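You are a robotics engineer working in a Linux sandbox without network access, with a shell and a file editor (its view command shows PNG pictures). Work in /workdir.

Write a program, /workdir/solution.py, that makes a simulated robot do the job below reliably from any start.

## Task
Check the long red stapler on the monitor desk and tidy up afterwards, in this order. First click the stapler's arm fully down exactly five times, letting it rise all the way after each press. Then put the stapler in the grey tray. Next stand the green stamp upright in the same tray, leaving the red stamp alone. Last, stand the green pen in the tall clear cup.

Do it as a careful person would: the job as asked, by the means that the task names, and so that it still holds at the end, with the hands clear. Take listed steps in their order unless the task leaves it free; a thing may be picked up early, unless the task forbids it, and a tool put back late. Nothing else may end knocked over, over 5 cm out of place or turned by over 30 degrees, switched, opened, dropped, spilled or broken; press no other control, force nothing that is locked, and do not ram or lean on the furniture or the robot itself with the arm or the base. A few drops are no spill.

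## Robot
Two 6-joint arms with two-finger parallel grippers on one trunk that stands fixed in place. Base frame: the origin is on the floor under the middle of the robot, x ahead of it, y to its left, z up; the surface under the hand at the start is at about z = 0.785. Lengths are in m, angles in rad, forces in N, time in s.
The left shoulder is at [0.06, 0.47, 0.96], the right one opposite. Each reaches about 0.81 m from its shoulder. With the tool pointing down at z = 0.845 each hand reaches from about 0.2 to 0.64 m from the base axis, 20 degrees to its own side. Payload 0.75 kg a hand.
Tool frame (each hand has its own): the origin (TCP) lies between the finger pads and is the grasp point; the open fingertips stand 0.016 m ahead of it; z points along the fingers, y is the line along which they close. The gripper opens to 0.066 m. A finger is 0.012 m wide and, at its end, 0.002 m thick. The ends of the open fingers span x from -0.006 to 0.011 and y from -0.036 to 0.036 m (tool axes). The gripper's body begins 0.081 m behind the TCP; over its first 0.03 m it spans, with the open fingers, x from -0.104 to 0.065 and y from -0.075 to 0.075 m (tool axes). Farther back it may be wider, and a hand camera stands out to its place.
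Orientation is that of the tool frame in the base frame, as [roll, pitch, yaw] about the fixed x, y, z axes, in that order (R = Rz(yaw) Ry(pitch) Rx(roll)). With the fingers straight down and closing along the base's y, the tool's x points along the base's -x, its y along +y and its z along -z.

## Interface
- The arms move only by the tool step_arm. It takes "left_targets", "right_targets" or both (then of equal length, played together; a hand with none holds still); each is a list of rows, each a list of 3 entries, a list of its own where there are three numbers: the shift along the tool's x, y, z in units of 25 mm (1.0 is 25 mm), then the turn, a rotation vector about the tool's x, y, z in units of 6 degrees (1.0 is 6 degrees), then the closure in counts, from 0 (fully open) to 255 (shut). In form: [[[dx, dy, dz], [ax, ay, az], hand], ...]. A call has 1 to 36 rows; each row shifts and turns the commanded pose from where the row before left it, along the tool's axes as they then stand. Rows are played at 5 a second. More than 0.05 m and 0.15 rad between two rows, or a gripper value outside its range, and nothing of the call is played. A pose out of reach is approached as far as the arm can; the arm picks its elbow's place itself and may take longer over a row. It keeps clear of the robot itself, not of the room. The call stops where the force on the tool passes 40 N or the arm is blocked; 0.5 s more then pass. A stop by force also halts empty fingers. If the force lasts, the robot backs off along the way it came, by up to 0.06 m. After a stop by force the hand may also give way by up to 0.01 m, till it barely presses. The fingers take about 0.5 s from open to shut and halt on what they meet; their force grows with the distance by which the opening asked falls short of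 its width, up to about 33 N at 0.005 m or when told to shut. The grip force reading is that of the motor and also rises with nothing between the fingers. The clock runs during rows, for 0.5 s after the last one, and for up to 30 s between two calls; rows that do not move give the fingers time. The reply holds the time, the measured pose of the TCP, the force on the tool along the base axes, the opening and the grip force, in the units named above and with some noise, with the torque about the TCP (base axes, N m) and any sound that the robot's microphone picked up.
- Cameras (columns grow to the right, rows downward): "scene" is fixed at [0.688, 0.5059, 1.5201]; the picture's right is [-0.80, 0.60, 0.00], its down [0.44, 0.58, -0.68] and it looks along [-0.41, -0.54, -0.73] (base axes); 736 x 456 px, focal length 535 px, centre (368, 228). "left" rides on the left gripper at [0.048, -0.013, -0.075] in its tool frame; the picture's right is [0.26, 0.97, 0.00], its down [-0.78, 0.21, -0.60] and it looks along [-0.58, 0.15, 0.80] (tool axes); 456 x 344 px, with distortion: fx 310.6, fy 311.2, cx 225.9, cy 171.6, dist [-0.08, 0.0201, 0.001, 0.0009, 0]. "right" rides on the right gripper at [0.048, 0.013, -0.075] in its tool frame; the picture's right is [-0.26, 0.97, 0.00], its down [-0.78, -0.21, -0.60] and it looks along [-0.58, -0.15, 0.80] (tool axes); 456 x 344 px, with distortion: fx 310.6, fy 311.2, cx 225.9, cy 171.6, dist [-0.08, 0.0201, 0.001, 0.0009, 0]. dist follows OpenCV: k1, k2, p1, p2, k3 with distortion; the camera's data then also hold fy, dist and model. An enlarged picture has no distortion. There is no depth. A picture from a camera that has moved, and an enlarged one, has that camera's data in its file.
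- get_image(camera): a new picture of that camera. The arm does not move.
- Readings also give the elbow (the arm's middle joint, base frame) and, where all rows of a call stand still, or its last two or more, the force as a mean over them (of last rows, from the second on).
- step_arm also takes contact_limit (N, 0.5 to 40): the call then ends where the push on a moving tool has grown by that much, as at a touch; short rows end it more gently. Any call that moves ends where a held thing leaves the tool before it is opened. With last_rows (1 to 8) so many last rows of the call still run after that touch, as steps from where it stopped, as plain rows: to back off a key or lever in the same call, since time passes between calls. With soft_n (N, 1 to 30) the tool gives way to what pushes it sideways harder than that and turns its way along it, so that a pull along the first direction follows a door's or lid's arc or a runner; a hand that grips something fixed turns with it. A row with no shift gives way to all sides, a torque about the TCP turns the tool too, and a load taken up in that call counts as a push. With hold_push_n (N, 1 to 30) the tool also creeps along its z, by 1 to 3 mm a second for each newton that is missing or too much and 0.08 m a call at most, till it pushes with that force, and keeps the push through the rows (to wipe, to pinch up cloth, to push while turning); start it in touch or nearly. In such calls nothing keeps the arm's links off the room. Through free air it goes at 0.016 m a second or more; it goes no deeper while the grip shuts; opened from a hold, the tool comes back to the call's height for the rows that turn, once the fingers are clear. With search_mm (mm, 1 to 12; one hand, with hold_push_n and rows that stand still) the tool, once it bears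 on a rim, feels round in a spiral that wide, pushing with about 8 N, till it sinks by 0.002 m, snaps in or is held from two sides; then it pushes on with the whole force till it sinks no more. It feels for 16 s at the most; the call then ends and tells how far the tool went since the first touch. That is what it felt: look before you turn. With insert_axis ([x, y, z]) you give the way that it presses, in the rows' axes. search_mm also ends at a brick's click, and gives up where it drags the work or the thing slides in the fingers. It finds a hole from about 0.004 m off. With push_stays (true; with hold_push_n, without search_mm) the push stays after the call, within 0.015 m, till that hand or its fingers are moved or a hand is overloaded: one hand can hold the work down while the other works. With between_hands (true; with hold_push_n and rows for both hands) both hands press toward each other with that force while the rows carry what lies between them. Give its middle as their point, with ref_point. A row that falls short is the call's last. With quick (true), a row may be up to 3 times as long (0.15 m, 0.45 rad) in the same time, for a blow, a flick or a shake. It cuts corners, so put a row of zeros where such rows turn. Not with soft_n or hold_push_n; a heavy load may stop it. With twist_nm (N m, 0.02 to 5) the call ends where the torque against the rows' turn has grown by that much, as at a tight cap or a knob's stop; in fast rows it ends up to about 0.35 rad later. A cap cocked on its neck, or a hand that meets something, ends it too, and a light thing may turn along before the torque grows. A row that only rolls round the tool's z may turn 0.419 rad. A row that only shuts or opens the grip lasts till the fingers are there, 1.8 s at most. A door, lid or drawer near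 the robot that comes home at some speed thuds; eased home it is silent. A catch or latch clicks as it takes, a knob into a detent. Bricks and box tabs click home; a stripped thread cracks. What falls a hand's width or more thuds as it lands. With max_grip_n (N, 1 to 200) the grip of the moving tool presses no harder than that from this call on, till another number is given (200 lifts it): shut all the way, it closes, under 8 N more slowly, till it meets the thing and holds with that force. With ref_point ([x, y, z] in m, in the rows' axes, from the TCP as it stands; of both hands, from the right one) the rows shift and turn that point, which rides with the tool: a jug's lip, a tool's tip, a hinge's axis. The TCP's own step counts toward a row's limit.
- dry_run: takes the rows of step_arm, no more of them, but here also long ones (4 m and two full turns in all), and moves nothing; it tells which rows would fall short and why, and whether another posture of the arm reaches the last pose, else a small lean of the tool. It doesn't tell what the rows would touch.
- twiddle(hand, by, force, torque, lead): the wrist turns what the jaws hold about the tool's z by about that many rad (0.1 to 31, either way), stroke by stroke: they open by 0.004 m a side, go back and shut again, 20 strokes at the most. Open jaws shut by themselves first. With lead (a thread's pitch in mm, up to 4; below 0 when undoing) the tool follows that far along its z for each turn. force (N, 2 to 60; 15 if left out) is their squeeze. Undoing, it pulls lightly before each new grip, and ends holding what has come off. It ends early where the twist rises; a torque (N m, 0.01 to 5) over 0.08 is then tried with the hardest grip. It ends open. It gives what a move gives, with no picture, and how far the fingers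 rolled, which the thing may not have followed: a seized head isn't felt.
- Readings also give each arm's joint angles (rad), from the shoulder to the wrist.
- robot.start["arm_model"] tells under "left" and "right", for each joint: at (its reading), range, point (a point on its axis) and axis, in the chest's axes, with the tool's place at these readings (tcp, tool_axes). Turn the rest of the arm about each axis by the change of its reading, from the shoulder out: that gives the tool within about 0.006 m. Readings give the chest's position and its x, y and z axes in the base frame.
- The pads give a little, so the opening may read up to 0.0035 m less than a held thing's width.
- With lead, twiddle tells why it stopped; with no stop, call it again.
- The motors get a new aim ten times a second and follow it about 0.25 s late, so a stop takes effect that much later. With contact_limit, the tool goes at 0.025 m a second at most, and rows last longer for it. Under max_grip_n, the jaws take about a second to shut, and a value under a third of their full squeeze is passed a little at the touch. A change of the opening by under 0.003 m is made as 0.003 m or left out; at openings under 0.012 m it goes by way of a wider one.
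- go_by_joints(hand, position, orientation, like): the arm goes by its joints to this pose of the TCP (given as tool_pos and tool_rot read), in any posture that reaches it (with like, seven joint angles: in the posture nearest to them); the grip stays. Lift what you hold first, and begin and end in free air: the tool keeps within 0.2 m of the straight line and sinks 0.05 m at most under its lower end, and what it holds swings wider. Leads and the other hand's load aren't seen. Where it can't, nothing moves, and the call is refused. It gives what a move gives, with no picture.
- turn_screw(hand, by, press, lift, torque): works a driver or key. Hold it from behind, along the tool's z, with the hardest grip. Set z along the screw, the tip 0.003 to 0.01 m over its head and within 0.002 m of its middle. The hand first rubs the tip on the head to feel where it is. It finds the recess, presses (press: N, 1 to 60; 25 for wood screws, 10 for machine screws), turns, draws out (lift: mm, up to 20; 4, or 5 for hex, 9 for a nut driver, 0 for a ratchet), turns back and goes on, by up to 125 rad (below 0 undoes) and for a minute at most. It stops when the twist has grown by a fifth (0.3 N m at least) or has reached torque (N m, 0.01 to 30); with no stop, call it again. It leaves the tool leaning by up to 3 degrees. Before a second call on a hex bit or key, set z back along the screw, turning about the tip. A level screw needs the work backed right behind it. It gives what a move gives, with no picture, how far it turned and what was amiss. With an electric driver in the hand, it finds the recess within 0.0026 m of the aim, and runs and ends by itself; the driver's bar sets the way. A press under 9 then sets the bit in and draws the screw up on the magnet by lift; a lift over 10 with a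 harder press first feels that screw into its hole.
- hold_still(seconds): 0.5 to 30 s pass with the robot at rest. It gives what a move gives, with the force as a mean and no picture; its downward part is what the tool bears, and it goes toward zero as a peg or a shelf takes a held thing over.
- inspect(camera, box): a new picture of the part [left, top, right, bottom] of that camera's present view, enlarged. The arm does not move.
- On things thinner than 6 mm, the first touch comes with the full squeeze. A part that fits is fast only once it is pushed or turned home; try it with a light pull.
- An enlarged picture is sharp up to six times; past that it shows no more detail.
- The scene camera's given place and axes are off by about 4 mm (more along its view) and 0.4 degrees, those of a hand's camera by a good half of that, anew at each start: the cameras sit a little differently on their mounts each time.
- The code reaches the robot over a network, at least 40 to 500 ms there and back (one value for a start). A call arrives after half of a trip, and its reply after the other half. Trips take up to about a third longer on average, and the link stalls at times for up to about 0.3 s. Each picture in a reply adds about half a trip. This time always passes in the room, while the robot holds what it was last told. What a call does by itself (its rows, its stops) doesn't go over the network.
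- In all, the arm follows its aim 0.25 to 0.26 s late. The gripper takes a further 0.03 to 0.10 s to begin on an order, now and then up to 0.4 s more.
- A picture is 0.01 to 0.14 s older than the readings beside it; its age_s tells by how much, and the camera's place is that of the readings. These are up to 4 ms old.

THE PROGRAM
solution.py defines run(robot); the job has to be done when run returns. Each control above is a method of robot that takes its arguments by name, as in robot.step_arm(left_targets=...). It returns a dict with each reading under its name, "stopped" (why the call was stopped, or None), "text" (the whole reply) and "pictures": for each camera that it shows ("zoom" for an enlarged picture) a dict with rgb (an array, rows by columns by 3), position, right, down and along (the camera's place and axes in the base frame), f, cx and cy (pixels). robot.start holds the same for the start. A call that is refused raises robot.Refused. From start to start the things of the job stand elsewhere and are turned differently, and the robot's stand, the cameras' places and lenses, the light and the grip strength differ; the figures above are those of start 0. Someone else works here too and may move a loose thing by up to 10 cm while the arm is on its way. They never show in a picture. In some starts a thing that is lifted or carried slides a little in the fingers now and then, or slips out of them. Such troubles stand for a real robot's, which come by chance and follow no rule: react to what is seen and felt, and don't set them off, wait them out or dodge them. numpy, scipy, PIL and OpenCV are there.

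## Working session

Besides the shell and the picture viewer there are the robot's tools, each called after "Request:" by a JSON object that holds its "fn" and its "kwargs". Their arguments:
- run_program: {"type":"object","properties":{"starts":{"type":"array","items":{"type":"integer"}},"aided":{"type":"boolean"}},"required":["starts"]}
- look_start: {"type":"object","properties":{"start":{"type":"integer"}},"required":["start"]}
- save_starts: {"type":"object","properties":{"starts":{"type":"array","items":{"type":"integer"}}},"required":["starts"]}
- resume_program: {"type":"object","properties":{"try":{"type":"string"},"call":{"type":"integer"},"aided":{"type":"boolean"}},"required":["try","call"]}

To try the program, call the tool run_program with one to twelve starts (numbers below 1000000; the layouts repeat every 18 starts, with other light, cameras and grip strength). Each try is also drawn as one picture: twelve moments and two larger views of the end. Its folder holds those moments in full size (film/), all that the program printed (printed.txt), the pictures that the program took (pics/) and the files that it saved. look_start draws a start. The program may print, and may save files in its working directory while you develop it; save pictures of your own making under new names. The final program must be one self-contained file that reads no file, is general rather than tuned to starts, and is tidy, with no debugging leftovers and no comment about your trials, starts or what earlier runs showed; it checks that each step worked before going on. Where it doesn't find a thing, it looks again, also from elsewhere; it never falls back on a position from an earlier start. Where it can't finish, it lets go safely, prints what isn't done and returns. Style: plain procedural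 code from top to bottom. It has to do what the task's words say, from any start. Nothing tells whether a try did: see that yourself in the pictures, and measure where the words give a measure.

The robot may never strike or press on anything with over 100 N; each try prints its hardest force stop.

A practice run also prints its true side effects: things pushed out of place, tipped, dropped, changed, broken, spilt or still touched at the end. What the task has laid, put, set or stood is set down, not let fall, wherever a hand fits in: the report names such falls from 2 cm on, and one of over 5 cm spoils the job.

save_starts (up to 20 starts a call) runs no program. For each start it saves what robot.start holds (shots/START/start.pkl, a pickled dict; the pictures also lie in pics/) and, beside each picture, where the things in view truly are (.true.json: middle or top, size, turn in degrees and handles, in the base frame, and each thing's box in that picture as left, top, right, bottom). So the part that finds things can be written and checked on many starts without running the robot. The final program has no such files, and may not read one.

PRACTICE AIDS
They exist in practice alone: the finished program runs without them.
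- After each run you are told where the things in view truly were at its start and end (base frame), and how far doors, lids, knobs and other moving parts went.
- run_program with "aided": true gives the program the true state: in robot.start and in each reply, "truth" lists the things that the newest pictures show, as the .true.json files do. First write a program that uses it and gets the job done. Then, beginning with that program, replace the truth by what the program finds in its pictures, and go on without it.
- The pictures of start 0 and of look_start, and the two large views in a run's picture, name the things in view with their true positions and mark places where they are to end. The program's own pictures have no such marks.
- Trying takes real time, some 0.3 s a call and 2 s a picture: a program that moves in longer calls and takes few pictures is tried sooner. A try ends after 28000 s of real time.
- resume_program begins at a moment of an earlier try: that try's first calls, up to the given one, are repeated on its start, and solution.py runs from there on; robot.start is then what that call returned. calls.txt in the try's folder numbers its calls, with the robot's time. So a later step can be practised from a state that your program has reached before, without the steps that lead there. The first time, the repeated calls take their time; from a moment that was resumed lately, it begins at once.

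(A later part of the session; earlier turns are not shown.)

Request:
{"fn": "run_program", "kwargs": {"starts": [30,31,32,33,34,35,36,37,38,39,40,41]}}

```text
start 30: the program ran to its end; ended at 583 s after 364 calls; force stops 0; side effects: none; picture: runs/013_start30/film.png
truly, at the start (base frame, m): stapler arm middle [0.461, 0.073, 0.826], turned to -0.0 degrees (shut 0.0, open 9.0); stapler middle [0.462, 0.072, 0.801], turned 132.0 degrees; scrap tray top [0.36, -0.207, 0.788], turned 108.0 degrees; passed stamp middle [0.56, -0.02, 0.82], turned -90.0 degrees; pen middle [0.305, 0.148, 0.79], turned 166.0 degrees; tall sample cup middle [0.352, 0.085, 0.828], turned 9.0 degrees; scrap tray middle [0.36, -0.207, 0.796], turned 108.0 degrees; computer monitor middle [0.735, 0.485, 1.062], turned -90.0 degrees; tied mains lead middle [0.66, 0.832, 0.806], turned -78.0 degrees
truly, at the end (base frame, m): stapler arm middle [0.394, -0.198, 0.829], turned to -0.0 degrees (shut 0.0, open 9.0); stapler middle [0.394, -0.196, 0.804], turned -72.0 degrees; passed stamp middle [0.332, -0.26, 0.823], turned 108.0 degrees; pen middle [0.353, 0.095, 0.859], turned 67.0 degrees; tall sample cup middle [0.352, 0.085, 0.828], turned 9.0 degrees; scrap tray middle [0.36, -0.207, 0.796], turned 108.0 degrees; reject stamp middle [0.53, 0.25, 0.82], turned -90.0 degrees
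truly, parts that move: stapler arm turns from 0 (shut) to 9 (open) degrees: -0 at the start, -0 to 9 on the way, -0 at the end; die plug knob slides from 0 (shut) to 35 (open) mm: 0 at the start, 0 to 0 on the way, 0 at the end; computer power button slides from 0 (shut) to 4 (open) mm: -0 at the start, -0 to -0 on the way, -0 at the end; right desk outlet switch turns from 0 (shut) to 24 (open) degrees: 24 at the start, 24 to 24 on the way, 24 at the end; melt flow tester start button slides from 0 (shut) to 4 (open) mm: -0 at the start, -0 to -0 on the way, -0 at the end
Trouble: the green stamp can't be set down as it is held.
All done.

start 31: the program ran to its end; ended at 420 s after 279 calls; force stops 0; side effects: none; picture: runs/013_start31/film.png
truly, at the start (base frame, m): stapler arm middle [0.492, 0.096, 0.826], turned to -0.0 degrees (shut 0.0, open 9.0); stapler middle [0.493, 0.096, 0.801], turned -169.0 degrees; scrap tray top [0.357, -0.247, 0.788], turned -105.0 degrees; passed stamp middle [0.56, -0.02, 0.82], turned -90.0 degrees; pen middle [0.304, 0.117, 0.79], turned 164.0 degrees; tall sample cup middle [0.46, 0.236, 0.828], turned -139.0 degrees; scrap tray middle [0.357, -0.247, 0.796], turned -105.0 degrees; reject stamp middle [0.53, 0.25, 0.82], turned -90.0 degrees; computer power button middle [0.627, 0.185, 0.914], slid to -0.0 (shut 0.0, open 0.004)
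truly, at the end (base frame, m): stapler arm middle [0.391, -0.257, 0.829], turned to -0.0 degrees (shut 0.0, open 9.0); stapler middle [0.391, -0.256, 0.804], turned -105.0 degrees; scrap tray top [0.357, -0.247, 0.788], turned -105.0 degrees; passed stamp middle [0.339, -0.203, 0.823], turned -105.0 degrees; pen middle [0.461, 0.246, 0.859], turned 79.0 degrees; tall sample cup middle [0.46, 0.236, 0.828], turned -139.0 degrees; scrap tray middle [0.357, -0.247, 0.796], turned -105.0 degrees; reject stamp middle [0.53, 0.25, 0.82], turned -90.0 degrees; computer monitor middle [0.735, 0.485, 1.062], turned -90.0 degrees; computer power button middle [0.627, 0.185, 0.914], slid to -0.0 (shut 0.0, open 0.004)
truly, parts that move: stapler arm turns from 0 (shut) to 9 (open) degrees: -0 at the start, -0 to 9 on the way, -0 at the end; computer power button slides from 0 (shut) to 4 (open) mm: -0 at the start, -0 to -0 on the way, -0 at the end; melt flow tester start button slides from 0 (shut) to 4 (open) mm: -0 at the start, -0 to -0 on the way, -0 at the end; melt flow tester heat button slides from 0 (shut) to 4 (open) mm: -0 at the start, -0 to -0 on the way, -0 at the end; melt flow tester purge button slides from 0 (shut) to 4 (open) mm: -0 at the start, -0 to -0 on the way, -0 at the end; melt flow bench drawer slides from 0 (shut) to 410 (open) mm: 0 at the start, 0 to 0 on the way, 0 at the end; melt flow tester cut button slides from 0 (shut) to 4 (open) mm: -0 at the start, -0 to -0 on the way, -0 at the end; right desk outlet switch turns from 0 (shut) to 24 (open) degrees: 24 at the start, 24 to 24 on the way, 24 at the end
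All done.

start 32: the program ran to its end; ended at 460 s after 288 calls; force stops 0; side effects: none; picture: runs/013_start32/film.png
truly, at the start (base frame, m): stapler arm middle [0.488, -0.045, 0.826], turned to -0.0 degrees (shut 0.0, open 9.0); stapler middle [0.487, -0.045, 0.801], turned -5.0 degrees; scrap tray top [0.428, -0.201, 0.788], turned 165.0 degrees; passed stamp middle [0.61, 0.03, 0.82], turned -90.0 degrees; pen middle [0.326, 0.099, 0.79], turned -89.0 degrees; tall sample cup middle [0.489, 0.235, 0.828], turned 0.0 degrees; scrap tray middle [0.428, -0.201, 0.796], turned 165.0 degrees; reject stamp middle [0.58, 0.3, 0.82], turned -90.0 degrees; computer power button middle [0.677, 0.235, 0.914], slid to -0.0 (shut 0.0, open 0.004)
truly, at the end (base frame, m): stapler arm middle [0.439, -0.17, 0.829], turned to -0.0 degrees (shut 0.0, open 9.0); stapler middle [0.437, -0.17, 0.804], turned -14.0 degrees; scrap tray top [0.428, -0.201, 0.788], turned 166.0 degrees; passed stamp middle [0.456, -0.254, 0.823], turned 165.0 degrees; pen middle [0.48, 0.242, 0.86], turned 131.0 degrees; tall sample cup middle [0.489, 0.235, 0.828], turned 0.0 degrees; reject stamp middle [0.58, 0.3, 0.82], turned -90.0 degrees; scrap tray middle [0.428, -0.201, 0.796], turned 166.0 degrees; computer power button middle [0.677, 0.235, 0.914], slid to -0.0 (shut 0.0, open 0.004)
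truly, parts that move: stapler arm turns from 0 (shut) to 9 (open) degrees: -0 at the start, -0 to 9 on the way, -0 at the end; computer power button slides from 0 (shut) to 4 (open) mm: -0 at the start, -0 to -0 on the way, -0 at the end; die plug knob slides from 0 (shut) to 35 (open) mm: 0 at the start, 0 to 0 on the way, 0 at the end; melt flow tester start button slides from 0 (shut) to 4 (open) mm: -0 at the start, -0 to -0 on the way, -0 at the end; melt flow bench drawer slides from 0 (shut) to 410 (open) mm: 0 at the start, 0 to 0 on the way, 0 at the end; right desk outlet switch turns from 0 (shut) to 24 (open) degrees: 24 at the start, 24 to 24 on the way, 24 at the end
All done.

start 33: the program ran to its end; ended at 396 s after 262 calls; force stops 0; side effects: none; picture: runs/013_start33/film.png
truly, at the start (base frame, m): stapler arm middle [0.438, 0.047, 0.826], turned to -0.0 degrees (shut 0.0, open 9.0); stapler middle [0.438, 0.046, 0.801], turned 86.0 degrees; scrap tray top [0.35, -0.222, 0.788], turned -31.0 degrees; passed stamp middle [0.56, -0.07, 0.82], turned -90.0 degrees; pen middle [0.333, 0.19, 0.79], turned -32.0 degrees; tall sample cup middle [0.38, 0.081, 0.828], turned 87.0 degrees; scrap tray middle [0.35, -0.222, 0.796], turned -31.0 degrees; reject stamp middle [0.53, 0.2, 0.82], turned -90.0 degrees; computer power button middle [0.627, 0.135, 0.914], slid to -0.0 (shut 0.0, open 0.004); power adapter middle [0.665, -0.145, 0.801], turned -98.0 degrees
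truly, at the end (base frame, m): stapler arm middle [0.37, -0.196, 0.829], turned to -0.0 degrees (shut 0.0, open 9.0); stapler middle [0.369, -0.196, 0.804], turned -31.0 degrees; passed stamp middle [0.363, -0.283, 0.823], turned 149.0 degrees; pen middle [0.389, 0.076, 0.859], turned 139.0 degrees; tall sample cup middle [0.38, 0.081, 0.828], turned 87.0 degrees; scrap tray middle [0.35, -0.222, 0.796], turned -31.0 degrees; reject stamp middle [0.53, 0.2, 0.82], turned -90.0 degrees
truly, parts that move: stapler arm turns from 0 (shut) to 9 (open) degrees: -0 at the start, -0 to 9 on the way, -0 at the end; computer power button slides from 0 (shut) to 4 (open) mm: -0 at the start, -0 to -0 on the way, -0 at the end; melt flow tester start button slides from 0 (shut) to 4 (open) mm: -0 at the start, -0 to -0 on the way, -0 at the end; right desk outlet switch turns from 0 (shut) to 24 (open) degrees: 24 at the start, 24 to 24 on the way, 24 at the end
Trouble: the pen is not where it was.
All done.

start 34: the program ran to its end; ended at 1737 s after 1327 calls; force stops 8, the hardest at 40 N; side effects: clear cup tipped; clear cup was pushed out of place; picture: runs/013_start34/film.png
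truly, at the start (base frame, m): stapler arm middle [0.471, 0.011, 0.826], turned to -0.0 degrees (shut 0.0, open 9.0); stapler middle [0.471, 0.01, 0.801], turned 106.0 degrees; scrap tray top [0.406, -0.214, 0.788], turned -144.0 degrees; passed stamp middle [0.61, 0.03, 0.82], turned -90.0 degrees; pen middle [0.43, 0.172, 0.79], turned -70.0 degrees; tall sample cup middle [0.527, 0.286, 0.828], turned 169.0 degrees; scrap tray middle [0.406, -0.214, 0.796], turned -144.0 degrees; die plug knob middle [0.563, -0.494, 1.052], slid to 0.0 (shut 0.0, open 0.035)
truly, at the end (base frame, m): stapler arm middle [0.423, -0.239, 0.829], turned to -0.0 degrees (shut 0.0, open 9.0); stapler middle [0.424, -0.238, 0.804], turned -145.0 degrees; scrap tray top [0.398, -0.212, 0.788], turned -145.0 degrees; passed stamp middle [0.403, -0.152, 0.823], turned -144.0 degrees; pen middle [0.501, 0.191, 0.806], turned 73.0 degrees; tall sample cup middle [0.532, 0.292, 0.803], turned 166.0 degrees; computer power button middle [0.677, 0.235, 0.914], slid to -0.0 (shut 0.0, open 0.004); reject stamp middle [0.58, 0.3, 0.82], turned -90.0 degrees; scrap tray middle [0.398, -0.212, 0.796], turned -145.0 degrees; computer monitor middle [0.785, 0.535, 1.062], turned -90.0 degrees; die plug knob middle [0.563, -0.494, 1.052], slid to 0.0 (shut 0.0, open 0.035); tied cable bundle middle [0.726, 0.116, 0.799], turned -78.0 degrees
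truly, parts that move: stapler arm turns from 0 (shut) to 9 (open) degrees: -0 at the start, -0 to 9 on the way, -0 at the end; die plug knob slides from 0 (shut) to 35 (open) mm: 0 at the start, 0 to 0 on the way, 0 at the end; computer power button slides from 0 (shut) to 4 (open) mm: -0 at the start, -0 to -0 on the way, -0 at the end; melt flow tester start button slides from 0 (shut) to 4 (open) mm: -0 at the start, -0 to -0 on the way, -0 at the end; melt flow tester heat button slides from 0 (shut) to 4 (open) mm: -0 at the start, -0 to -0 on the way, -0 at the end; melt flow tester purge button slides from 0 (shut) to 4 (open) mm: -0 at the start, -0 to -0 on the way, -0 at the end; melt flow bench drawer slides from 0 (shut) to 410 (open) mm: 0 at the start, 0 to 0 on the way, 0 at the end; melt flow tester cut button slides from 0 (shut) to 4 (open) mm: -0 at the start, -0 to -0 on the way, -0 at the end
Trouble: the right arm was stopped: stopped in row 4 (right hand): the force on the tool passed its limit at 40 N (the readings are from after the stop); the commanded pose is now the measured one.
Trouble: the right arm was stopped: stopped in row 5 (right hand): the force on the tool passed its limit at 40 N (the readings are from after the stop); the commanded pose is now the measured one.
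Trouble: the right arm was stopped: stopped in row 6 (right hand): the force on the tool passed its limit at 40 N (the readings are from after the stop); the commanded pose is now the measured one.
Trouble: the right arm was stopped: stopped in row 6 (right hand): the force on the tool passed its limit at 40 N (the readings are from after the stop); the commanded pose is now the measured one.
Trouble: the right hand can't reach that far.
Trouble: the right arm was stopped: stopped in row 4 (right hand): the force on the tool passed its limit at 40 N (the readings are from after the stop); the commanded pose is now the measured one.
Trouble: the right hand can't reach that far.
Trouble: the right arm was stopped: stopped in row 4 (right hand): the force on the tool passed its limit at 40 N (the readings are from after the stop); the commanded pose is now the measured one.
Trouble: the right hand can't reach that far.
Trouble: the right arm was stopped: stopped in row 3 (right hand): the force on the tool passed its limit at 40 N (the readings are from after the stop); the commanded pose is now the measured one.
Trouble: the right arm was stopped: stopped in row 4 (right hand): the force on the tool passed its limit at 40 N (the readings are from after the stop); the commanded pose is now the measured one.
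Trouble: the right hand can't reach that far.
Trouble: the cup is nowhere to be seen.
Trouble: the cup is nowhere to be seen.
Trouble: the cup is nowhere to be seen.
Trouble: the cup is nowhere to be seen.
Trouble: the cup is nowhere to be seen.
Trouble: the cup is nowhere to be seen.
Trouble: the cup is nowhere to be seen.
Trouble: the cup is nowhere to be seen.
Trouble: the cup is nowhere to be seen.
Trouble: the cup is nowhere to be seen.
Not done: put the pen in the cup; see that the stapler has stayed; see that the green stamp has stayed; see that the pen has stayed.

start 35: the program ran to its end; ended at 592 s after 329 calls; force stops 0; side effects: none; picture: runs/013_start35/film.png
truly, at the start (base frame, m): stapler arm middle [0.453, 0.013, 0.826], turned to -0.0 degrees (shut 0.0, open 9.0); stapler middle [0.454, 0.012, 0.801], turned 141.0 degrees; scrap tray top [0.416, -0.195, 0.788], turned 47.0 degrees; passed stamp middle [0.56, -0.02, 0.82], turned -90.0 degrees; pen middle [0.289, 0.035, 0.79], turned 80.0 degrees; tall sample cup middle [0.41, 0.122, 0.828], turned -59.0 degrees; reject stamp middle [0.53, 0.25, 0.82], turned -90.0 degrees; computer power button middle [0.627, 0.185, 0.914], slid to -0.0 (shut 0.0, open 0.004); scrap tray middle [0.416, -0.195, 0.796], turned 47.0 degrees; tied cable bundle middle [0.676, 0.066, 0.799], turned -78.0 degrees
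truly, at the end (base frame, m): stapler arm middle [0.394, -0.171, 0.829], turned to -0.0 degrees (shut 0.0, open 9.0); stapler middle [0.393, -0.172, 0.804], turned 48.0 degrees; scrap tray top [0.416, -0.195, 0.788], turned 47.0 degrees; passed stamp middle [0.477, -0.195, 0.823], turned -133.0 degrees; pen middle [0.402, 0.116, 0.86], turned -148.0 degrees; tall sample cup middle [0.41, 0.122, 0.828], turned -59.0 degrees; scrap tray middle [0.416, -0.195, 0.796], turned 47.0 degrees; reject stamp middle [0.53, 0.25, 0.82], turned -90.0 degrees; computer power button middle [0.627, 0.185, 0.914], slid to -0.0 (shut 0.0, open 0.004)
truly, parts that move: stapler arm turns from 0 (shut) to 9 (open) degrees: -0 at the start, -0 to 9 on the way, -0 at the end; computer power button slides from 0 (shut) to 4 (open) mm: -0 at the start, -0 to -0 on the way, -0 at the end; die plug knob slides from 0 (shut) to 35 (open) mm: 0 at the start, 0 to 0 on the way, 0 at the end; right desk outlet switch turns from 0 (shut) to 24 (open) degrees: 24 at the start, 24 to 24 on the way, 24 at the end
Trouble: the stapler's arm was not felt on its stop.
Trouble: the green stamp can't be set down as it is held.
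All done.

start 36: the program ran to its end; ended at 572 s after 305 calls; force stops 0; side effects: none; picture: runs/013_start36/film.png
truly, at the start (base frame, m): stapler arm middle [0.43, 0.045, 0.826], turned to -0.0 degrees (shut 0.0, open 9.0); stapler middle [0.431, 0.045, 0.801], turned -166.0 degrees; scrap tray top [0.316, -0.136, 0.788], turned 102.0 degrees; passed stamp middle [0.56, 0.03, 0.82], turned -90.0 degrees; pen middle [0.431, 0.227, 0.79], turned -89.0 degrees; tall sample cup middle [0.383, 0.149, 0.828], turned -108.0 degrees; scrap tray middle [0.316, -0.136, 0.796], turned 102.0 degrees; computer power button middle [0.627, 0.235, 0.914], slid to -0.0 (shut 0.0, open 0.004); reject stamp middle [0.53, 0.3, 0.82], turned -90.0 degrees; tied cable bundle middle [0.676, 0.116, 0.799], turned -78.0 degrees
truly, at the end (base frame, m): stapler arm middle [0.35, -0.127, 0.829], turned to -0.0 degrees (shut 0.0, open 9.0); stapler middle [0.35, -0.128, 0.804], turned 102.0 degrees; passed stamp middle [0.274, -0.144, 0.823], turned 101.0 degrees; pen middle [0.373, 0.148, 0.859], turned 21.0 degrees; tall sample cup middle [0.383, 0.149, 0.828], turned -108.0 degrees; scrap tray middle [0.316, -0.136, 0.796], turned 102.0 degrees; reject stamp middle [0.53, 0.3, 0.82], turned -90.0 degrees; computer power button middle [0.627, 0.235, 0.914], slid to -0.0 (shut 0.0, open 0.004)
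truly, parts that move: stapler arm turns from 0 (shut) to 9 (open) degrees: -0 at the start, -0 to 9 on the way, -0 at the end; computer power button slides from 0 (shut) to 4 (open) mm: -0 at the start, -0 to -0 on the way, -0 at the end; die plug knob slides from 0 (shut) to 35 (open) mm: 0 at the start, 0 to 0 on the way, 0 at the end; melt flow tester start button slides from 0 (shut) to 4 (open) mm: -0 at the start, -0 to -0 on the way, -0 at the end; melt flow tester heat button slides from 0 (shut) to 4 (open) mm: -0 at the start, -0 to -0 on the way, -0 at the end; right desk outlet switch turns from 0 (shut) to 24 (open) degrees: 24 at the start, 24 to 24 on the way, 24 at the end
Trouble: the green stamp can't be set down as it is held.
All done.

start 37: the program ran to its end; ended at 646 s after 333 calls; force stops 0; side effects: none; picture: runs/013_start37/film.png
truly, at the start (base frame, m): stapler arm middle [0.474, 0.143, 0.826], turned to -0.0 degrees (shut 0.0, open 9.0); stapler middle [0.474, 0.144, 0.801], turned -107.0 degrees; scrap tray top [0.359, -0.178, 0.788], turned -41.0 degrees; passed stamp middle [0.56, 0.03, 0.82], turned -90.0 degrees; pen middle [0.308, 0.183, 0.79], turned -131.0 degrees; tall sample cup middle [0.419, 0.267, 0.828], turned 56.0 degrees; computer power button middle [0.627, 0.235, 0.914], slid to -0.0 (shut 0.0, open 0.004); reject stamp middle [0.53, 0.3, 0.82], turned -90.0 degrees; scrap tray middle [0.359, -0.178, 0.796], turned -41.0 degrees; computer monitor middle [0.735, 0.535, 1.062], turned -90.0 degrees; tied cable bundle middle [0.676, 0.116, 0.799], turned -78.0 degrees
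truly, at the end (base frame, m): stapler arm middle [0.383, -0.154, 0.829], turned to -0.0 degrees (shut 0.0, open 9.0); stapler middle [0.382, -0.153, 0.804], turned -41.0 degrees; scrap tray top [0.359, -0.178, 0.788], turned -41.0 degrees; passed stamp middle [0.361, -0.237, 0.823], turned 139.0 degrees; pen middle [0.418, 0.277, 0.859], turned 92.0 degrees; tall sample cup middle [0.419, 0.267, 0.828], turned 56.0 degrees; reject stamp middle [0.53, 0.3, 0.82], turned -90.0 degrees; scrap tray middle [0.359, -0.178, 0.796], turned -41.0 degrees; computer power button middle [0.627, 0.235, 0.914], slid to -0.0 (shut 0.0, open 0.004); computer monitor middle [0.735, 0.535, 1.062], turned -90.0 degrees
truly, parts that move: stapler arm turns from 0 (shut) to 9 (open) degrees: -0 at the start, -0 to 9 on the way, -0 at the end; computer power button slides from 0 (shut) to 4 (open) mm: -0 at the start, -0 to -0 on the way, -0 at the end; die plug knob slides from 0 (shut) to 35 (open) mm: 0 at the start, 0 to 0 on the way, 0 at the end; melt flow tester start button slides from 0 (shut) to 4 (open) mm: -0 at the start, -0 to -0 on the way, -0 at the end; melt flow tester heat button slides from 0 (shut) to 4 (open) mm: -0 at the start, -0 to -0 on the way, -0 at the end
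All done.

start 38: the program ran to its end; ended at 410 s after 276 calls; force stops 0; side effects: none; picture: runs/013_start38/film.png
truly, at the start (base frame, m): stapler arm middle [0.404, -0.024, 0.826], turned to -0.0 degrees (shut 0.0, open 9.0); stapler middle [0.405, -0.024, 0.801], turned -176.0 degrees; scrap tray top [0.449, -0.26, 0.788], turned 112.0 degrees; passed stamp middle [0.56, -0.02, 0.82], turned -90.0 degrees; pen middle [0.388, 0.238, 0.79], turned 89.0 degrees; tall sample cup middle [0.433, 0.061, 0.828], turned -90.0 degrees; scrap tray middle [0.449, -0.26, 0.796], turned 112.0 degrees; reject stamp middle [0.53, 0.25, 0.82], turned -90.0 degrees; computer power button middle [0.627, 0.185, 0.914], slid to -0.0 (shut 0.0, open 0.004)
truly, at the end (base frame, m): stapler arm middle [0.484, -0.244, 0.829], turned to -0.0 degrees (shut 0.0, open 9.0); stapler middle [0.485, -0.246, 0.804], turned 113.0 degrees; scrap tray top [0.448, -0.259, 0.788], turned 112.0 degrees; passed stamp middle [0.438, -0.306, 0.823], turned 142.0 degrees; pen middle [0.423, 0.057, 0.859], turned -162.0 degrees; tall sample cup middle [0.433, 0.061, 0.828], turned -90.0 degrees; scrap tray middle [0.448, -0.259, 0.796], turned 112.0 degrees; reject stamp middle [0.53, 0.25, 0.82], turned -90.0 degrees
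truly, parts that move: stapler arm turns from 0 (shut) to 9 (open) degrees: -0 at the start, -0 to 9 on the way, -0 at the end; computer power button slides from 0 (shut) to 4 (open) mm: -0 at the start, -0 to -0 on the way, -0 at the end; die plug knob slides from 0 (shut) to 35 (open) mm: 0 at the start, 0 to 0 on the way, 0 at the end; right desk outlet switch turns from 0 (shut) to 24 (open) degrees: 24 at the start, 24 to 24 on the way, 24 at the end; strand knock-off pin slides from 0 (shut) to 25 (open) mm: 0 at the start, 0 to 0 on the way, 0 at the end
Trouble: the pen is not where it was.
All done.

start 39: the program ran to its end; ended at 420 s after 238 calls; force stops 0; side effects: none; picture: runs/013_start39/film.png
truly, at the start (base frame, m): stapler arm middle [0.275, -0.014, 0.826], turned to -0.0 degrees (shut 0.0, open 9.0); stapler middle [0.274, -0.014, 0.801], turned 16.0 degrees; scrap tray top [0.409, -0.203, 0.788], turned 164.0 degrees; passed stamp middle [0.51, -0.02, 0.82], turned -90.0 degrees; pen middle [0.278, 0.172, 0.79], turned -6.0 degrees; tall sample cup middle [0.395, 0.068, 0.828], turned 114.0 degrees; scrap tray middle [0.409, -0.203, 0.796], turned 164.0 degrees; computer power button middle [0.577, 0.185, 0.914], slid to -0.0 (shut 0.0, open 0.004); reject stamp middle [0.48, 0.25, 0.82], turned -90.0 degrees; tied cable bundle middle [0.626, 0.066, 0.799], turned -78.0 degrees
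truly, at the end (base frame, m): stapler arm middle [0.42, -0.171, 0.829], turned to -0.0 degrees (shut 0.0, open 9.0); stapler middle [0.419, -0.171, 0.804], turned -16.0 degrees; scrap tray top [0.409, -0.203, 0.788], turned 164.0 degrees; passed stamp middle [0.359, -0.234, 0.823], turned 163.0 degrees; pen middle [0.391, 0.058, 0.86], turned -121.0 degrees; tall sample cup middle [0.395, 0.068, 0.828], turned 114.0 degrees; scrap tray middle [0.409, -0.203, 0.796], turned 164.0 degrees; reject stamp middle [0.48, 0.25, 0.82], turned -90.0 degrees; computer power button middle [0.577, 0.185, 0.914], slid to -0.0 (shut 0.0, open 0.004)
truly, parts that move: stapler arm turns from 0 (shut) to 9 (open) degrees: -0 at the start, -0 to 9 on the way, -0 at the end; computer power button slides from 0 (shut) to 4 (open) mm: -0 at the start, -0 to -0 on the way, -0 at the end; right desk outlet switch turns from 0 (shut) to 24 (open) degrees: 24 at the start, 24 to 24 on the way, 24 at the end
All done.

start 40: the program ran to its end; ended at 382 s after 234 calls; force stops 0; side effects: none; picture: runs/013_start40/film.png
truly, at the start (base frame, m): stapler arm middle [0.4, 0.002, 0.826], turned to -0.0 degrees (shut 0.0, open 9.0); stapler middle [0.4, 0.003, 0.801], turned -100.0 degrees; scrap tray top [0.369, -0.236, 0.788], turned 64.0 degrees; passed stamp middle [0.56, -0.02, 0.82], turned -90.0 degrees; pen middle [0.376, 0.213, 0.79], turned 136.0 degrees; tall sample cup middle [0.474, 0.042, 0.828], turned 76.0 degrees; scrap tray middle [0.369, -0.236, 0.796], turned 64.0 degrees; computer power button middle [0.627, 0.185, 0.914], slid to -0.0 (shut 0.0, open 0.004); power adapter middle [0.665, -0.095, 0.801], turned -98.0 degrees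; reject stamp middle [0.53, 0.25, 0.82], turned -90.0 degrees; adapter cord middle [0.717, -0.254, 0.789]
truly, at the end (base frame, m): stapler arm middle [0.4, -0.249, 0.829], turned to -0.0 degrees (shut 0.0, open 9.0); stapler middle [0.4, -0.25, 0.804], turned 64.0 degrees; passed stamp middle [0.337, -0.199, 0.823], turned 65.0 degrees; pen middle [0.465, 0.042, 0.86], turned 161.0 degrees; tall sample cup middle [0.474, 0.042, 0.828], turned 76.0 degrees; scrap tray middle [0.369, -0.236, 0.796], turned 64.0 degrees; reject stamp middle [0.53, 0.25, 0.82], turned -90.0 degrees; computer power button middle [0.627, 0.185, 0.914], slid to -0.0 (shut 0.0, open 0.004)
truly, parts that move: stapler arm turns from 0 (shut) to 9 (open) degrees: -0 at the start, -0 to 9 on the way, -0 at the end; computer power button slides from 0 (shut) to 4 (open) mm: -0 at the start, -0 to -0 on the way, -0 at the end; die plug knob slides from 0 (shut) to 35 (open) mm: 0 at the start, 0 to 0 on the way, 0 at the end; melt flow tester start button slides from 0 (shut) to 4 (open) mm: -0 at the start, -0 to -0 on the way, -0 at the end; melt flow tester heat button slides from 0 (shut) to 4 (open) mm: -0 at the start, -0 to -0 on the way, -0 at the end; right desk outlet switch turns from 0 (shut) to 24 (open) degrees: 24 at the start, 24 to 24 on the way, 24 at the end
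All done.

start 41: the program ran to its end; ended at 407 s after 227 calls; force stops 0; side effects: none; picture: runs/013_start41/film.png
truly, at the start (base frame, m): stapler arm middle [0.322, 0.008, 0.826], turned to -0.0 degrees (shut 0.0, open 9.0); stapler middle [0.321, 0.009, 0.801], turned -21.0 degrees; scrap tray top [0.32, -0.19, 0.788], turned 58.0 degrees; passed stamp middle [0.51, -0.02, 0.82], turned -90.0 degrees; pen middle [0.277, 0.222, 0.79], turned 3.0 degrees; tall sample cup middle [0.367, 0.106, 0.828], turned 85.0 degrees; computer power button middle [0.577, 0.185, 0.914], slid to -0.0 (shut 0.0, open 0.004); reject stamp middle [0.48, 0.25, 0.82], turned -90.0 degrees; scrap tray middle [0.32, -0.19, 0.796], turned 58.0 degrees; tied cable bundle middle [0.626, 0.066, 0.799], turned -78.0 degrees; power adapter middle [0.615, -0.095, 0.801], turned -98.0 degrees
truly, at the end (base frame, m): stapler arm middle [0.348, -0.21, 0.829], turned to -0.0 degrees (shut 0.0, open 9.0); stapler middle [0.349, -0.209, 0.804], turned -122.0 degrees; passed stamp middle [0.292, -0.149, 0.823], turned 59.0 degrees; pen middle [0.36, 0.098, 0.859], turned -134.0 degrees; tall sample cup middle [0.367, 0.106, 0.828], turned 85.0 degrees; scrap tray middle [0.32, -0.19, 0.796], turned 58.0 degrees; reject stamp middle [0.48, 0.25, 0.82], turned -90.0 degrees; computer power button middle [0.577, 0.185, 0.914], slid to -0.0 (shut 0.0, open 0.004)
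truly, parts that move: stapler arm turns from 0 (shut) to 9 (open) degrees: -0 at the start, -0 to 9 on the way, -0 at the end; computer power button slides from 0 (shut) to 4 (open) mm: -0 at the start, -0 to -0 on the way, -0 at the end; melt flow tester start button slides from 0 (shut) to 4 (open) mm: -0 at the start, -0 to -0 on the way, -0 at the end; melt flow tester heat button slides from 0 (shut) to 4 (open) mm: -0 at the start, -0 to -0 on the way, -0 at the end; right desk outlet switch turns from 0 (shut) to 24 (open) degrees: 24 at the start, 24 to 24 on the way, 24 at the end
All done.
```

```bash
cd /workdir; python3 dev/sumlog.py 013 | cut -c1-900; sed -n '/== tidy pen/,$p' runs/013_start34/log.txt | head -60 | cut -c1-170
```

```text
30 press l q3=1.1 F23 w slid0/0 | apler l t20/-0 RELAY q3=1.5 F24 w32.7 slid1/1 | apler r t0/-0 q3=1.2 F18 w32.7 slid1/1 | stamp r t40/165 q3=1.1 F24 w23.5 slid1/2 | !! set_down the green stamp can't be set down as i q3=1.1 F17 w slid1/1 | stamp r t-20/-0 q3=1.5 F17 w23.2 slid3/1 | pen l t10/180 @30.3 q3=2.1 F16 w8.5 slid2/1  579.2 c364 END 
31 press l q3=1.2 F23 w slid0/0 | apler l t20/-0 RELAY q3=1.2 F19 w32.2 slid1/1 | apler r t-20/-0 q3=1.2 F17 w34.7 slid2/1 | stamp r t50/90 q3=1.1 F13 w47.1 slid4/1 | pen l t10/180 @30.3 q3=2. F18 w8.5 slid3/1  417.3 c279 END 
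32 press r q3=1.1 F28 w slid0/0 | apler r t20/180 q3=0.9 F27 w33.4 slid1/1 | stamp l t60/30 RELAY q3=1.3 F24 w23.0 slid4/1 | stamp r t10/180 q3=1.2 F18 w23.0 slid1/1 | pen l t-10/-0 @36.7 q3=1.2 F19 w8.4 slid2/1  456.1 c288 END 
33 press r q3=1.1 F23 w slid0/0 | apler r t40/180 q3=1.2 F15 w33.0 slid1/1 | stamp r t-30/-15 q3=1. F22 w23.0 slid1/1 | pen l t10/-0 @41.7 | !! pick_up the pen is not where it was q3=1.9 F9 w slid0/0 | pen l t20/-0 @-40.2 q3=2. F30 w11.2 slid2/2  394.4 c262 END 
34 press r q3=1.1 F25 w slid0/0 | apler r t-30/-0 q3=0.7 F37 w slid0/0 | !! play the right arm was stopped: stopped in row  | !! play the right arm was stopped: stopped in row  | !! play the right arm was stopped: stopped in row  q3=0.7 F34 w slid0/0 | !! play the right arm was stopped: stopped in row  | !! reach the right hand can't reach that far | !! play the right arm was stopped: stopped in row  | !! reach the right hand can't reach that far | !! play the right arm was stopped: stopped in row  | !! reach the right hand can't reach that far | !! play the right arm was stopped: stopped in row  q3=0.7 F35 w slid2/1 | !! play the right arm was stopped: stopped in row  | !! reach the right hand can't reach that far q3=0.7 F30 w slid3/2 | stamp l t50/-90 q3=0.9 F38 w53.3 slid2/2 | pen l t0/-0 @43.2 q3=1.3 F18 w8.2 slid7/7 | !! find the cup is nowhere to be seen | !! find the cup is nowher
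35 press r q3=1.1 F21 w slid0/0 | !! press the stapler's arm was not felt on its sto q3=1.1 F24 w slid0/0 | apler r t-20/-170 q3=0.6 F30 w32.9 slid2/3 | stamp r t-40/90 q3=0.8 F24 w47.1 slid1/0 | !! set_down the green stamp can't be set down as i q3=0.8 F20 w slid1/0 | stamp r t10/-0 q3=1.1 F17 w23.1 slid1/0 | pen l t10/180 @30.3 q3=1.7 F17 w8.4 slid2/1  586.0 c329 END 
36 press l q3=1. F29 w slid0/0 | apler r t-30/180 q3=1. F22 w35.3 slid2/1 | stamp r t-40/150 q3=1. F18 w23.2 slid8/1 | !! set_down the green stamp can't be set down as i q3=1. F20 w slid1/1 | stamp r t-20/180 q3=1.1 F21 w23.1 slid2/1 | pen l t10/-0 @-30.3 q3=1.8 F15 w11.0 slid3/1  565.8 c305 END 
37 press l q3=1.1 F26 w slid0/0 | apler l t20/180 RELAY q3=1.2 F21 w32.4 slid2/1 | apler r t0/180 q3=0.9 F19 w32.7 slid1/0 | stamp l t-50/90 RELAY q3=1.1 F22 w47.1 slid3/1 | stamp r t-10/180 q3=0.9 F15 w23.0 slid3/2 | pen l t10/180 @30.3 q3=1.8 F17 w8.5 slid2/3  639.7 c333 END 
38 press r q3=1.1 F26 w slid0/0 | apler r t-30/180 q3=1.4 F19 w33.1>34.4 slid20/31 | stamp r t50/165 q3=1.2 F20 w27.0 slid2/1 | pen l t10/180 @30.3 | !! pick_up the pen is not where it was q3=2. F10 w slid0/0 | pen l t10/180 @30.3 q3=1.9 F17 w8.6 slid2/3  407.7 c276 END 
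39 press r q3=1.4 F23 w slid0/0 | apler r t0/180 q3=1.3 F18 w33.0 slid2/1 | stamp r t-30/180 q3=0.9 F10 w23.1 slid2/1 | pen l t10/180 @30.3 q3=1.8 F21 w8.5 slid4/2  415.3 c238 END 
40 press l q3=1.2 F19 w slid0/0 | apler r t-20/180 q3=1.3 F20 w32.9>31.8 slid3/2 | stamp r t-40/165 q3=1.1 F24 w23.1 slid4/4 | pen l t10/180 @30.3 q3=2.1 F21 w8.4 slid4/2  379.4 c234 END 
41 press l q3=1.2 F22 w slid0/0 | apler r t-10/-0 q3=1. F17 w32.8 slid1/1 | stamp r t-30/-0 q3=1. F24 w23.1 slid1/1 | pen l t10/180 @30.3 q3=1.9 F18 w8.6 slid3/2  401.8 c227 END 
 429.5 c238 == tidy pen
 429.5 c238 == find cup
 429.5 c239  see v091 scene f2310 red+76/70 cup+83/100
 429.5 c239  look cup True moved [-0.1  0.4  0. ] [ 0.  -0.  -0.3] at [523.7 285.2 785.1] err 
 429.5 c239 == find pen
 429.5 c240  see v092 scene f2034 pen+123/111 cup?100/20
 429.5 c240  look pen True moved [0.5 0.7 0. ] [ 0.   0.  -0.4] at [428.2 171.  789.9] err 
 429.5 c241  see v093 scene f608 sta-20/100 gre+100/100 tra+95/100 pen+125/111 red+100/67 cup+100/100
 429.5 c241 == find stapler
 429.5 c242  see v094 scene f1872 sta-12/100 gre+100/100 tra+94/100
 429.5 c243  see v095 left f930 sta+77/100 gre+100/100 tra+71/44
 429.5 c243  look stapler True moved [-0.2  0.4 -0.6] [ 0.1  0.1 -0. ] at [ 426.9 -244.5  789.1] err 
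 429.5 c243 == pick_up pen
 429.5 c243 PLAN pen left tilt 0 turn -0 [43.2  0.  11.8] 
 439.3 c244  travel r [ 191.2 -222.2 1131.7] miss [ 0.4  0.6 -2.2] 0.8deg q [ 1.1 -0.6  2.  -0.   1.2 -0. ] w65.9
 446.5 c246  travel l [443.5 130.2 851.6] miss [3.8 2.1 6. ] 1.2deg q [-0.7  0.7  1.3  0.   1.2  0.5] w28.0
 446.5 c247  see v096 left f292 pen+125/35
 446.5 c248  see v097 scene f2034 pen+123/81 cup?100/23
 446.5 c248  look pen True moved [0.2 0.3 0. ] [-0.  -0.  -0.1] at [428.2 171.1 790. ] err 
 455.2 c252  reach l [443.6 130.6 823.6] miss [-0.3 -1.4  8.4] 1.0deg F [ 2.  -2.8 -4.3] w28.0
 455.2 c253  see v098 left f292 pen+125/36
 455.2 c253  look pen True moved [ 0.  0. -0.] [0. 0. 0.] at [428.2 171.1 790. ] err 
 462.3 c257  reach l [443.6 130.7 801.6] miss [-0.1 -1.2  0.7] 0.7deg F [ 8.9 -4.1  4.5] w27.8
 466.7 c260  fingers l 0 ->8.2 25.0
 475.4 c264  reach l [442.2 128.5 825.9] miss [ 1.4 -2.4 13.2] 1.7deg F [ 3.9 -4.3 -6.1] w8.2
 475.4 c264 == set_down pen
 475.4 c267  see v099 left f292 pen?100/8
 475.4 c267  see v100 scene f2006 pen+120/84 cup?100/14
 475.4 c267  see v101 right f1090 pen+125/69
 475.4 c267  look pen True moved [ 0.5 -3.2 -1.6] [ 1.2 -0.7 -0.2] TCP in thing [45.4  0.7  8.9] held
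 479.3 c268  travel r [ 209.1 -227.4 1142.6] miss [ 1.6  0.8 -1.2] 0.4deg q [ 1.  -0.7  2.   0.   1.1 -0. ] w65.9
 479.3 c268 == find cup
 479.3 c269  see v102 scene f2306 red+78/70 cup+84/100
 479.3 c269  look cup True moved [0.2 0.2 0. ] [ 0.  -0.  -0.2] at [524.1 285.2 785.1] err 
 494.9 c272  travel l [ 525.   294.  1001.4] miss [-5.7 -0.9  3.9] 1.9deg q [ 0.1  0.6  1.5 -1.5  1.6  2.2] w8.2
 494.9 c273  see v103 scene f2306 pen-0/53 red+78/70 cup+77/73
 494.9 c273  look cup True moved [ 0.2 -0.   0. ] [ 0.  -0.  -0.2] at [524.3 285.2 785.1] err 
 494.9 c276  see v104 left f292 pen?125/5
 494.9 c276  see v105 scene f1610 pen-0/53 red+93/70 cup+77/73
 494.9 c276  see v106 right f1277 pen+125/75 red+89/56 cup?68/39
 494.9 c276  see v107 left f292 pen?83/5
 494.9 c276  see v108 scene f1610 pen-0/55 red+93/70 cup+78/72
 494.9 c276  see v109 right f1277 pen+125/75 red+89/56 cup?64/39
 494.9 c276  see v110 left f292 
 494.9 c276  see v111 scene f1610 red+93/70 cup+77/73
 494.9 c276  see v112 right f1277 pen+125/73 red+89/56 cup?64/39
 494.9 c276  see v113 left f292 pen?125/9
 494.9 c276  see v114 scene f1610 pen-0/61 red+93/70 cup+77/73
 494.9 c276  see v115 right f1277 pen+122/77 red+89/56 cup?64/39
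 494.9 c276  look pen True moved [ 5.6  1.4 -1.5] [-0.2  3.6  2.4] TCP in thing [50.3  1.4 10.5] held
 503.5 c279  reach l [ 526.5  295.4 1006.5] miss [-0.8 -0.   0.6] 0.1deg F [11.6  0.  -3.2] w8.2
 510.6 c283  reach l [526.5 295.4 981.5] miss [ 0.5 -0.3  0.4] 0.1deg F [ 1.1  0.  -1.6] w8.2
 510.6 c284  see v116 scene f2306 pen-0/55 red+78/70 cup+71/75
 510.6 c284  look cup True moved [-0. -0.  0.] [ 0. -0. -0.] at [524.7 285.1 785.1] err 
 510.6 c286  see v117 scene f1657 pen-0/53 red+76/70 cup+72/73
 510.6 c286  see v118 right f1276 pen+125/70 red+91/100 cup?62/41
 510.6 c286  see v119 scene f1657 pen-0/53 red+76/70 cup+70/73
 510.6 c286  see v120 right f1276 pen+125/70 red+89/100 cup?62/41
 510.6 c286  see v121 scene f1657 red+76/70 cup+70/73
 510.6 c286  see v122 right f1276 pen+122/70 red+91/100 cup?62/41
```

```bash
cd /workdir; sed -n '/== click/,/== tidy/p' runs/013_start35/log.txt | cut -c1-150 | head -60
```

```text
  60.5 c28 == click_stapler
  60.5 c28 == find stapler
  60.5 c29  see v015 scene f1560 sta+100/100 gre+100/100 tra+90/45 pen+90/78 cup+86/100
  60.5 c29  look stapler True moved [-0.1 -0.1 -0. ] [ 0.  0. -0.] at [457.6  11.5 785. ] err 
  60.5 c30  see v016 scene f523 sta+100/130 gre+97/130 tra+80/100 pen+120/108 cup+97/100 red?45/100
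  65.0 c31  travel l [ 241.5  261.4 1124.4] miss [-1.2  0.1 -0.9] 0.5deg q [-0.9 -0.6  1.9  0.   1.3 -0. ] w66.0
  70.8 c32  travel r [489.1 -14.8 911.7] miss [-1.3 -1.4  1.6] 0.5deg q [ 0.8  0.7  1.1  0.1  0.8 -0.1] w66.0
  70.8 c33  see v017 scene f1559 sta+100/72 gre+98/100 tra?83/36 cup+89/100
  70.8 c34  see v018 left f717 sta+100/100 gre+100/130 tra?64/39 cup+86/89
  70.8 c34  look stapler True moved [-0.5 -0.1 -0.1] [0. 0. 0.] at [456.9  11.2 784.9] err 
  78.7 c37  reach r [488.6 -14.9 873.6] miss [ 1.2  0.6 -0. ] 0.4deg F [2.2 1.8 4.5] w0.0
  78.7 c38  see v019 left f720 sta+100/118 gre+100/130 tra?56/28 cup+84/89
  78.7 c38  look stapler True moved [-0.2  0.  -0. ] [ 0. -0. -0.] at [456.6  11.2 784.9] err 
  78.7 c38 press right touch z 861.6
  81.3 c39    z 863.2 [488.1 -14.5] aim-read -9.4 [1.  0.9 6.5]
  81.3 c39  reach r [488.4 -14.9 861.6] miss [ 0.3 -0.4 -1.5] 0.2deg F [1.  0.9 6.5] w0.0
  83.7 c40    z 848.9 [493.4 -15.5] aim-read -17.4 [ 2.7  2.5 10.7]
  83.7 c40  reach r [491.5 -17.4 840.8] miss [-2.  -1.9 -8.1] 1.1deg F [ 2.7  2.5 10.7] w0.0
  85.2 c41    z 848.8 [494.3 -15.2] aim-read -21.2 [ 0.2  1.2 13.5]
  85.2 c41 click 1
  91.3 c44  reach r [488.4 -14.9 873.6] miss [ 0.3  0.4 -0.3] 0.1deg F [13.2 15.5 -5.1] w0.0
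  91.3 c45  see v020 left f717 sta+100/118 gre+100/130 tra?70/31 cup+88/92
  91.3 c45  look stapler True moved [-0.2  0.4 -0. ] [ 0.  -0.   0.1] at [456.5  11.6 784.9] err 
  91.3 c45 press right touch z 861.6
  94.1 c46    z 858.7 [486.9 -15.3] aim-read -5.9 [-3.  -3.2  3.5]
  94.1 c46  reach r [488.2 -14.5 861.6] miss [1.3 0.8 2.9] 0.4deg F [-3.  -3.2  3.5] w0.0
  96.2 c47    z 841.9 [493.  -16.1] aim-read -6.9 [1.9 2.9 5.5]
  96.2 c47  reach r [491.3 -17.  840.8] miss [-1.7 -0.9 -1.1] 0.3deg F [1.9 2.9 5.5] w0.0
  97.7 c48    z 837.7 [493.  -15.8] aim-read -6.7 [2.1 2.5 4.6]
  97.7 c48 !! press the stapler's arm was not felt on its stop
  97.7 c48 == back_off left
  97.7 c48 == back_off right
 101.2 c49    z 883.5 [478.9 -33.7] aim-read 17.4 [14.3 15.3 -4.4]
 101.2 c49  reach r [477.3 -35.5 880.9] miss [-1.6 -1.8 -2.6] 0.7deg F [14.3 15.3 -4.4] w0.0
 107.1 c50    z 1121.7 [ 222.1 -260. ] aim-read 4.9 [ 2.   1.1 -6.1]
 107.1 c50  travel r [ 225.5 -253.9 1117.8] miss [ 3.4  6.  -3.9] 1.4deg q [ 0.9 -0.5  1.9 -0.   1.4  0. ] w0.0
 108.8 c51    z 1123.1 [ 221.5 -260. ] aim-read 3.5 [ 3.6  2.1 -1.9]
 108.8 c51 == click_stapler
 108.8 c51 == find stapler
 108.8 c52  see v021 scene f1559 sta-0/130 gre+100/100 tra+86/45 pen+87/108 cup+89/100
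 108.8 c53  see v022 left f717 sta-0/130 gre+100/130 tra+67/47 cup+95/89
 108.8 c54  see v023 right f777 sta-1/130 gre+100/130 tra?100/23 pen?125/3 cup+89/100 red+100/130
 108.8 c54  look stapler False moved [-0.4  0.1  0. ] [ 0.  0. -0.] at [456.1  11.6 784.9] err 
 108.8 c54  travel l [ 241.2  261.2 1124.3] miss [ 0.3 -0.7  0.4] 0.9deg q [-0.9 -0.6  2.   0.   1.3 -0. ] w66.0
 113.1 c55    z 1124.3 [ 239.3 -258.6] aim-read -0.6 [3.  7.1 7.3]
 113.1 c55  travel r [ 238.5 -258.2 1125.3] miss [-0.8  0.4  1. ] 0.2deg q [ 0.9 -0.5  1.9 -0.   1.3  0. ] w66.0
 113.1 c56  see v024 scene f1559 sta-0/130 gre+100/100 tra+93/45 pen+90/108 cup+91/100
 113.1 c57  see v025 left f717 sta-0/130 gre+100/130 tra+69/45 cup+97/92
 113.1 c58  see v026 right f742 sta-1/130 gre+100/130 tra?100/22 cup+92/77 red+100/130
 113.1 c58  look stapler False moved [-0.1  0.   0. ] [-0.  0. -0.] at [455.9  11.6 784.9] err 
 113.1 c62  see v027 scene f1657 sta+100/100 tra+90/33 pen+87/108 cup+89/100
 113.1 c62  search scene stapler False True [389.1  17.9 785. ]
 113.1 c63  see v028 scene f1646 sta+100/100 tra+95/33 pen+90/108 cup+86/100
 113.1 c64  see v029 left f646 sta+100/130 gre+100/130 tra+73/58 pen+125/44 cup+95/100
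 113.1 c65  see v030 right f681 sta+100/130 gre+100/130 tra?100/22 pen+125/68 cup+94/77 red+100/75
 113.1 c65  look stapler True moved [-0.4  0.1 -0.2] [-0.  0. -0.] at [388.6  18.  784.8] err 
 113.1 c66  see v031 scene f523 sta+100/130 gre+100/130 tra+81/100 pen+125/108 cup+97/100 red-44/100
 113.1 c66 == find red stamp
 113.1 c67  see v032 scene f2550 red-44/100
 113.1 c68  see v033 left f967 red+100/130
```

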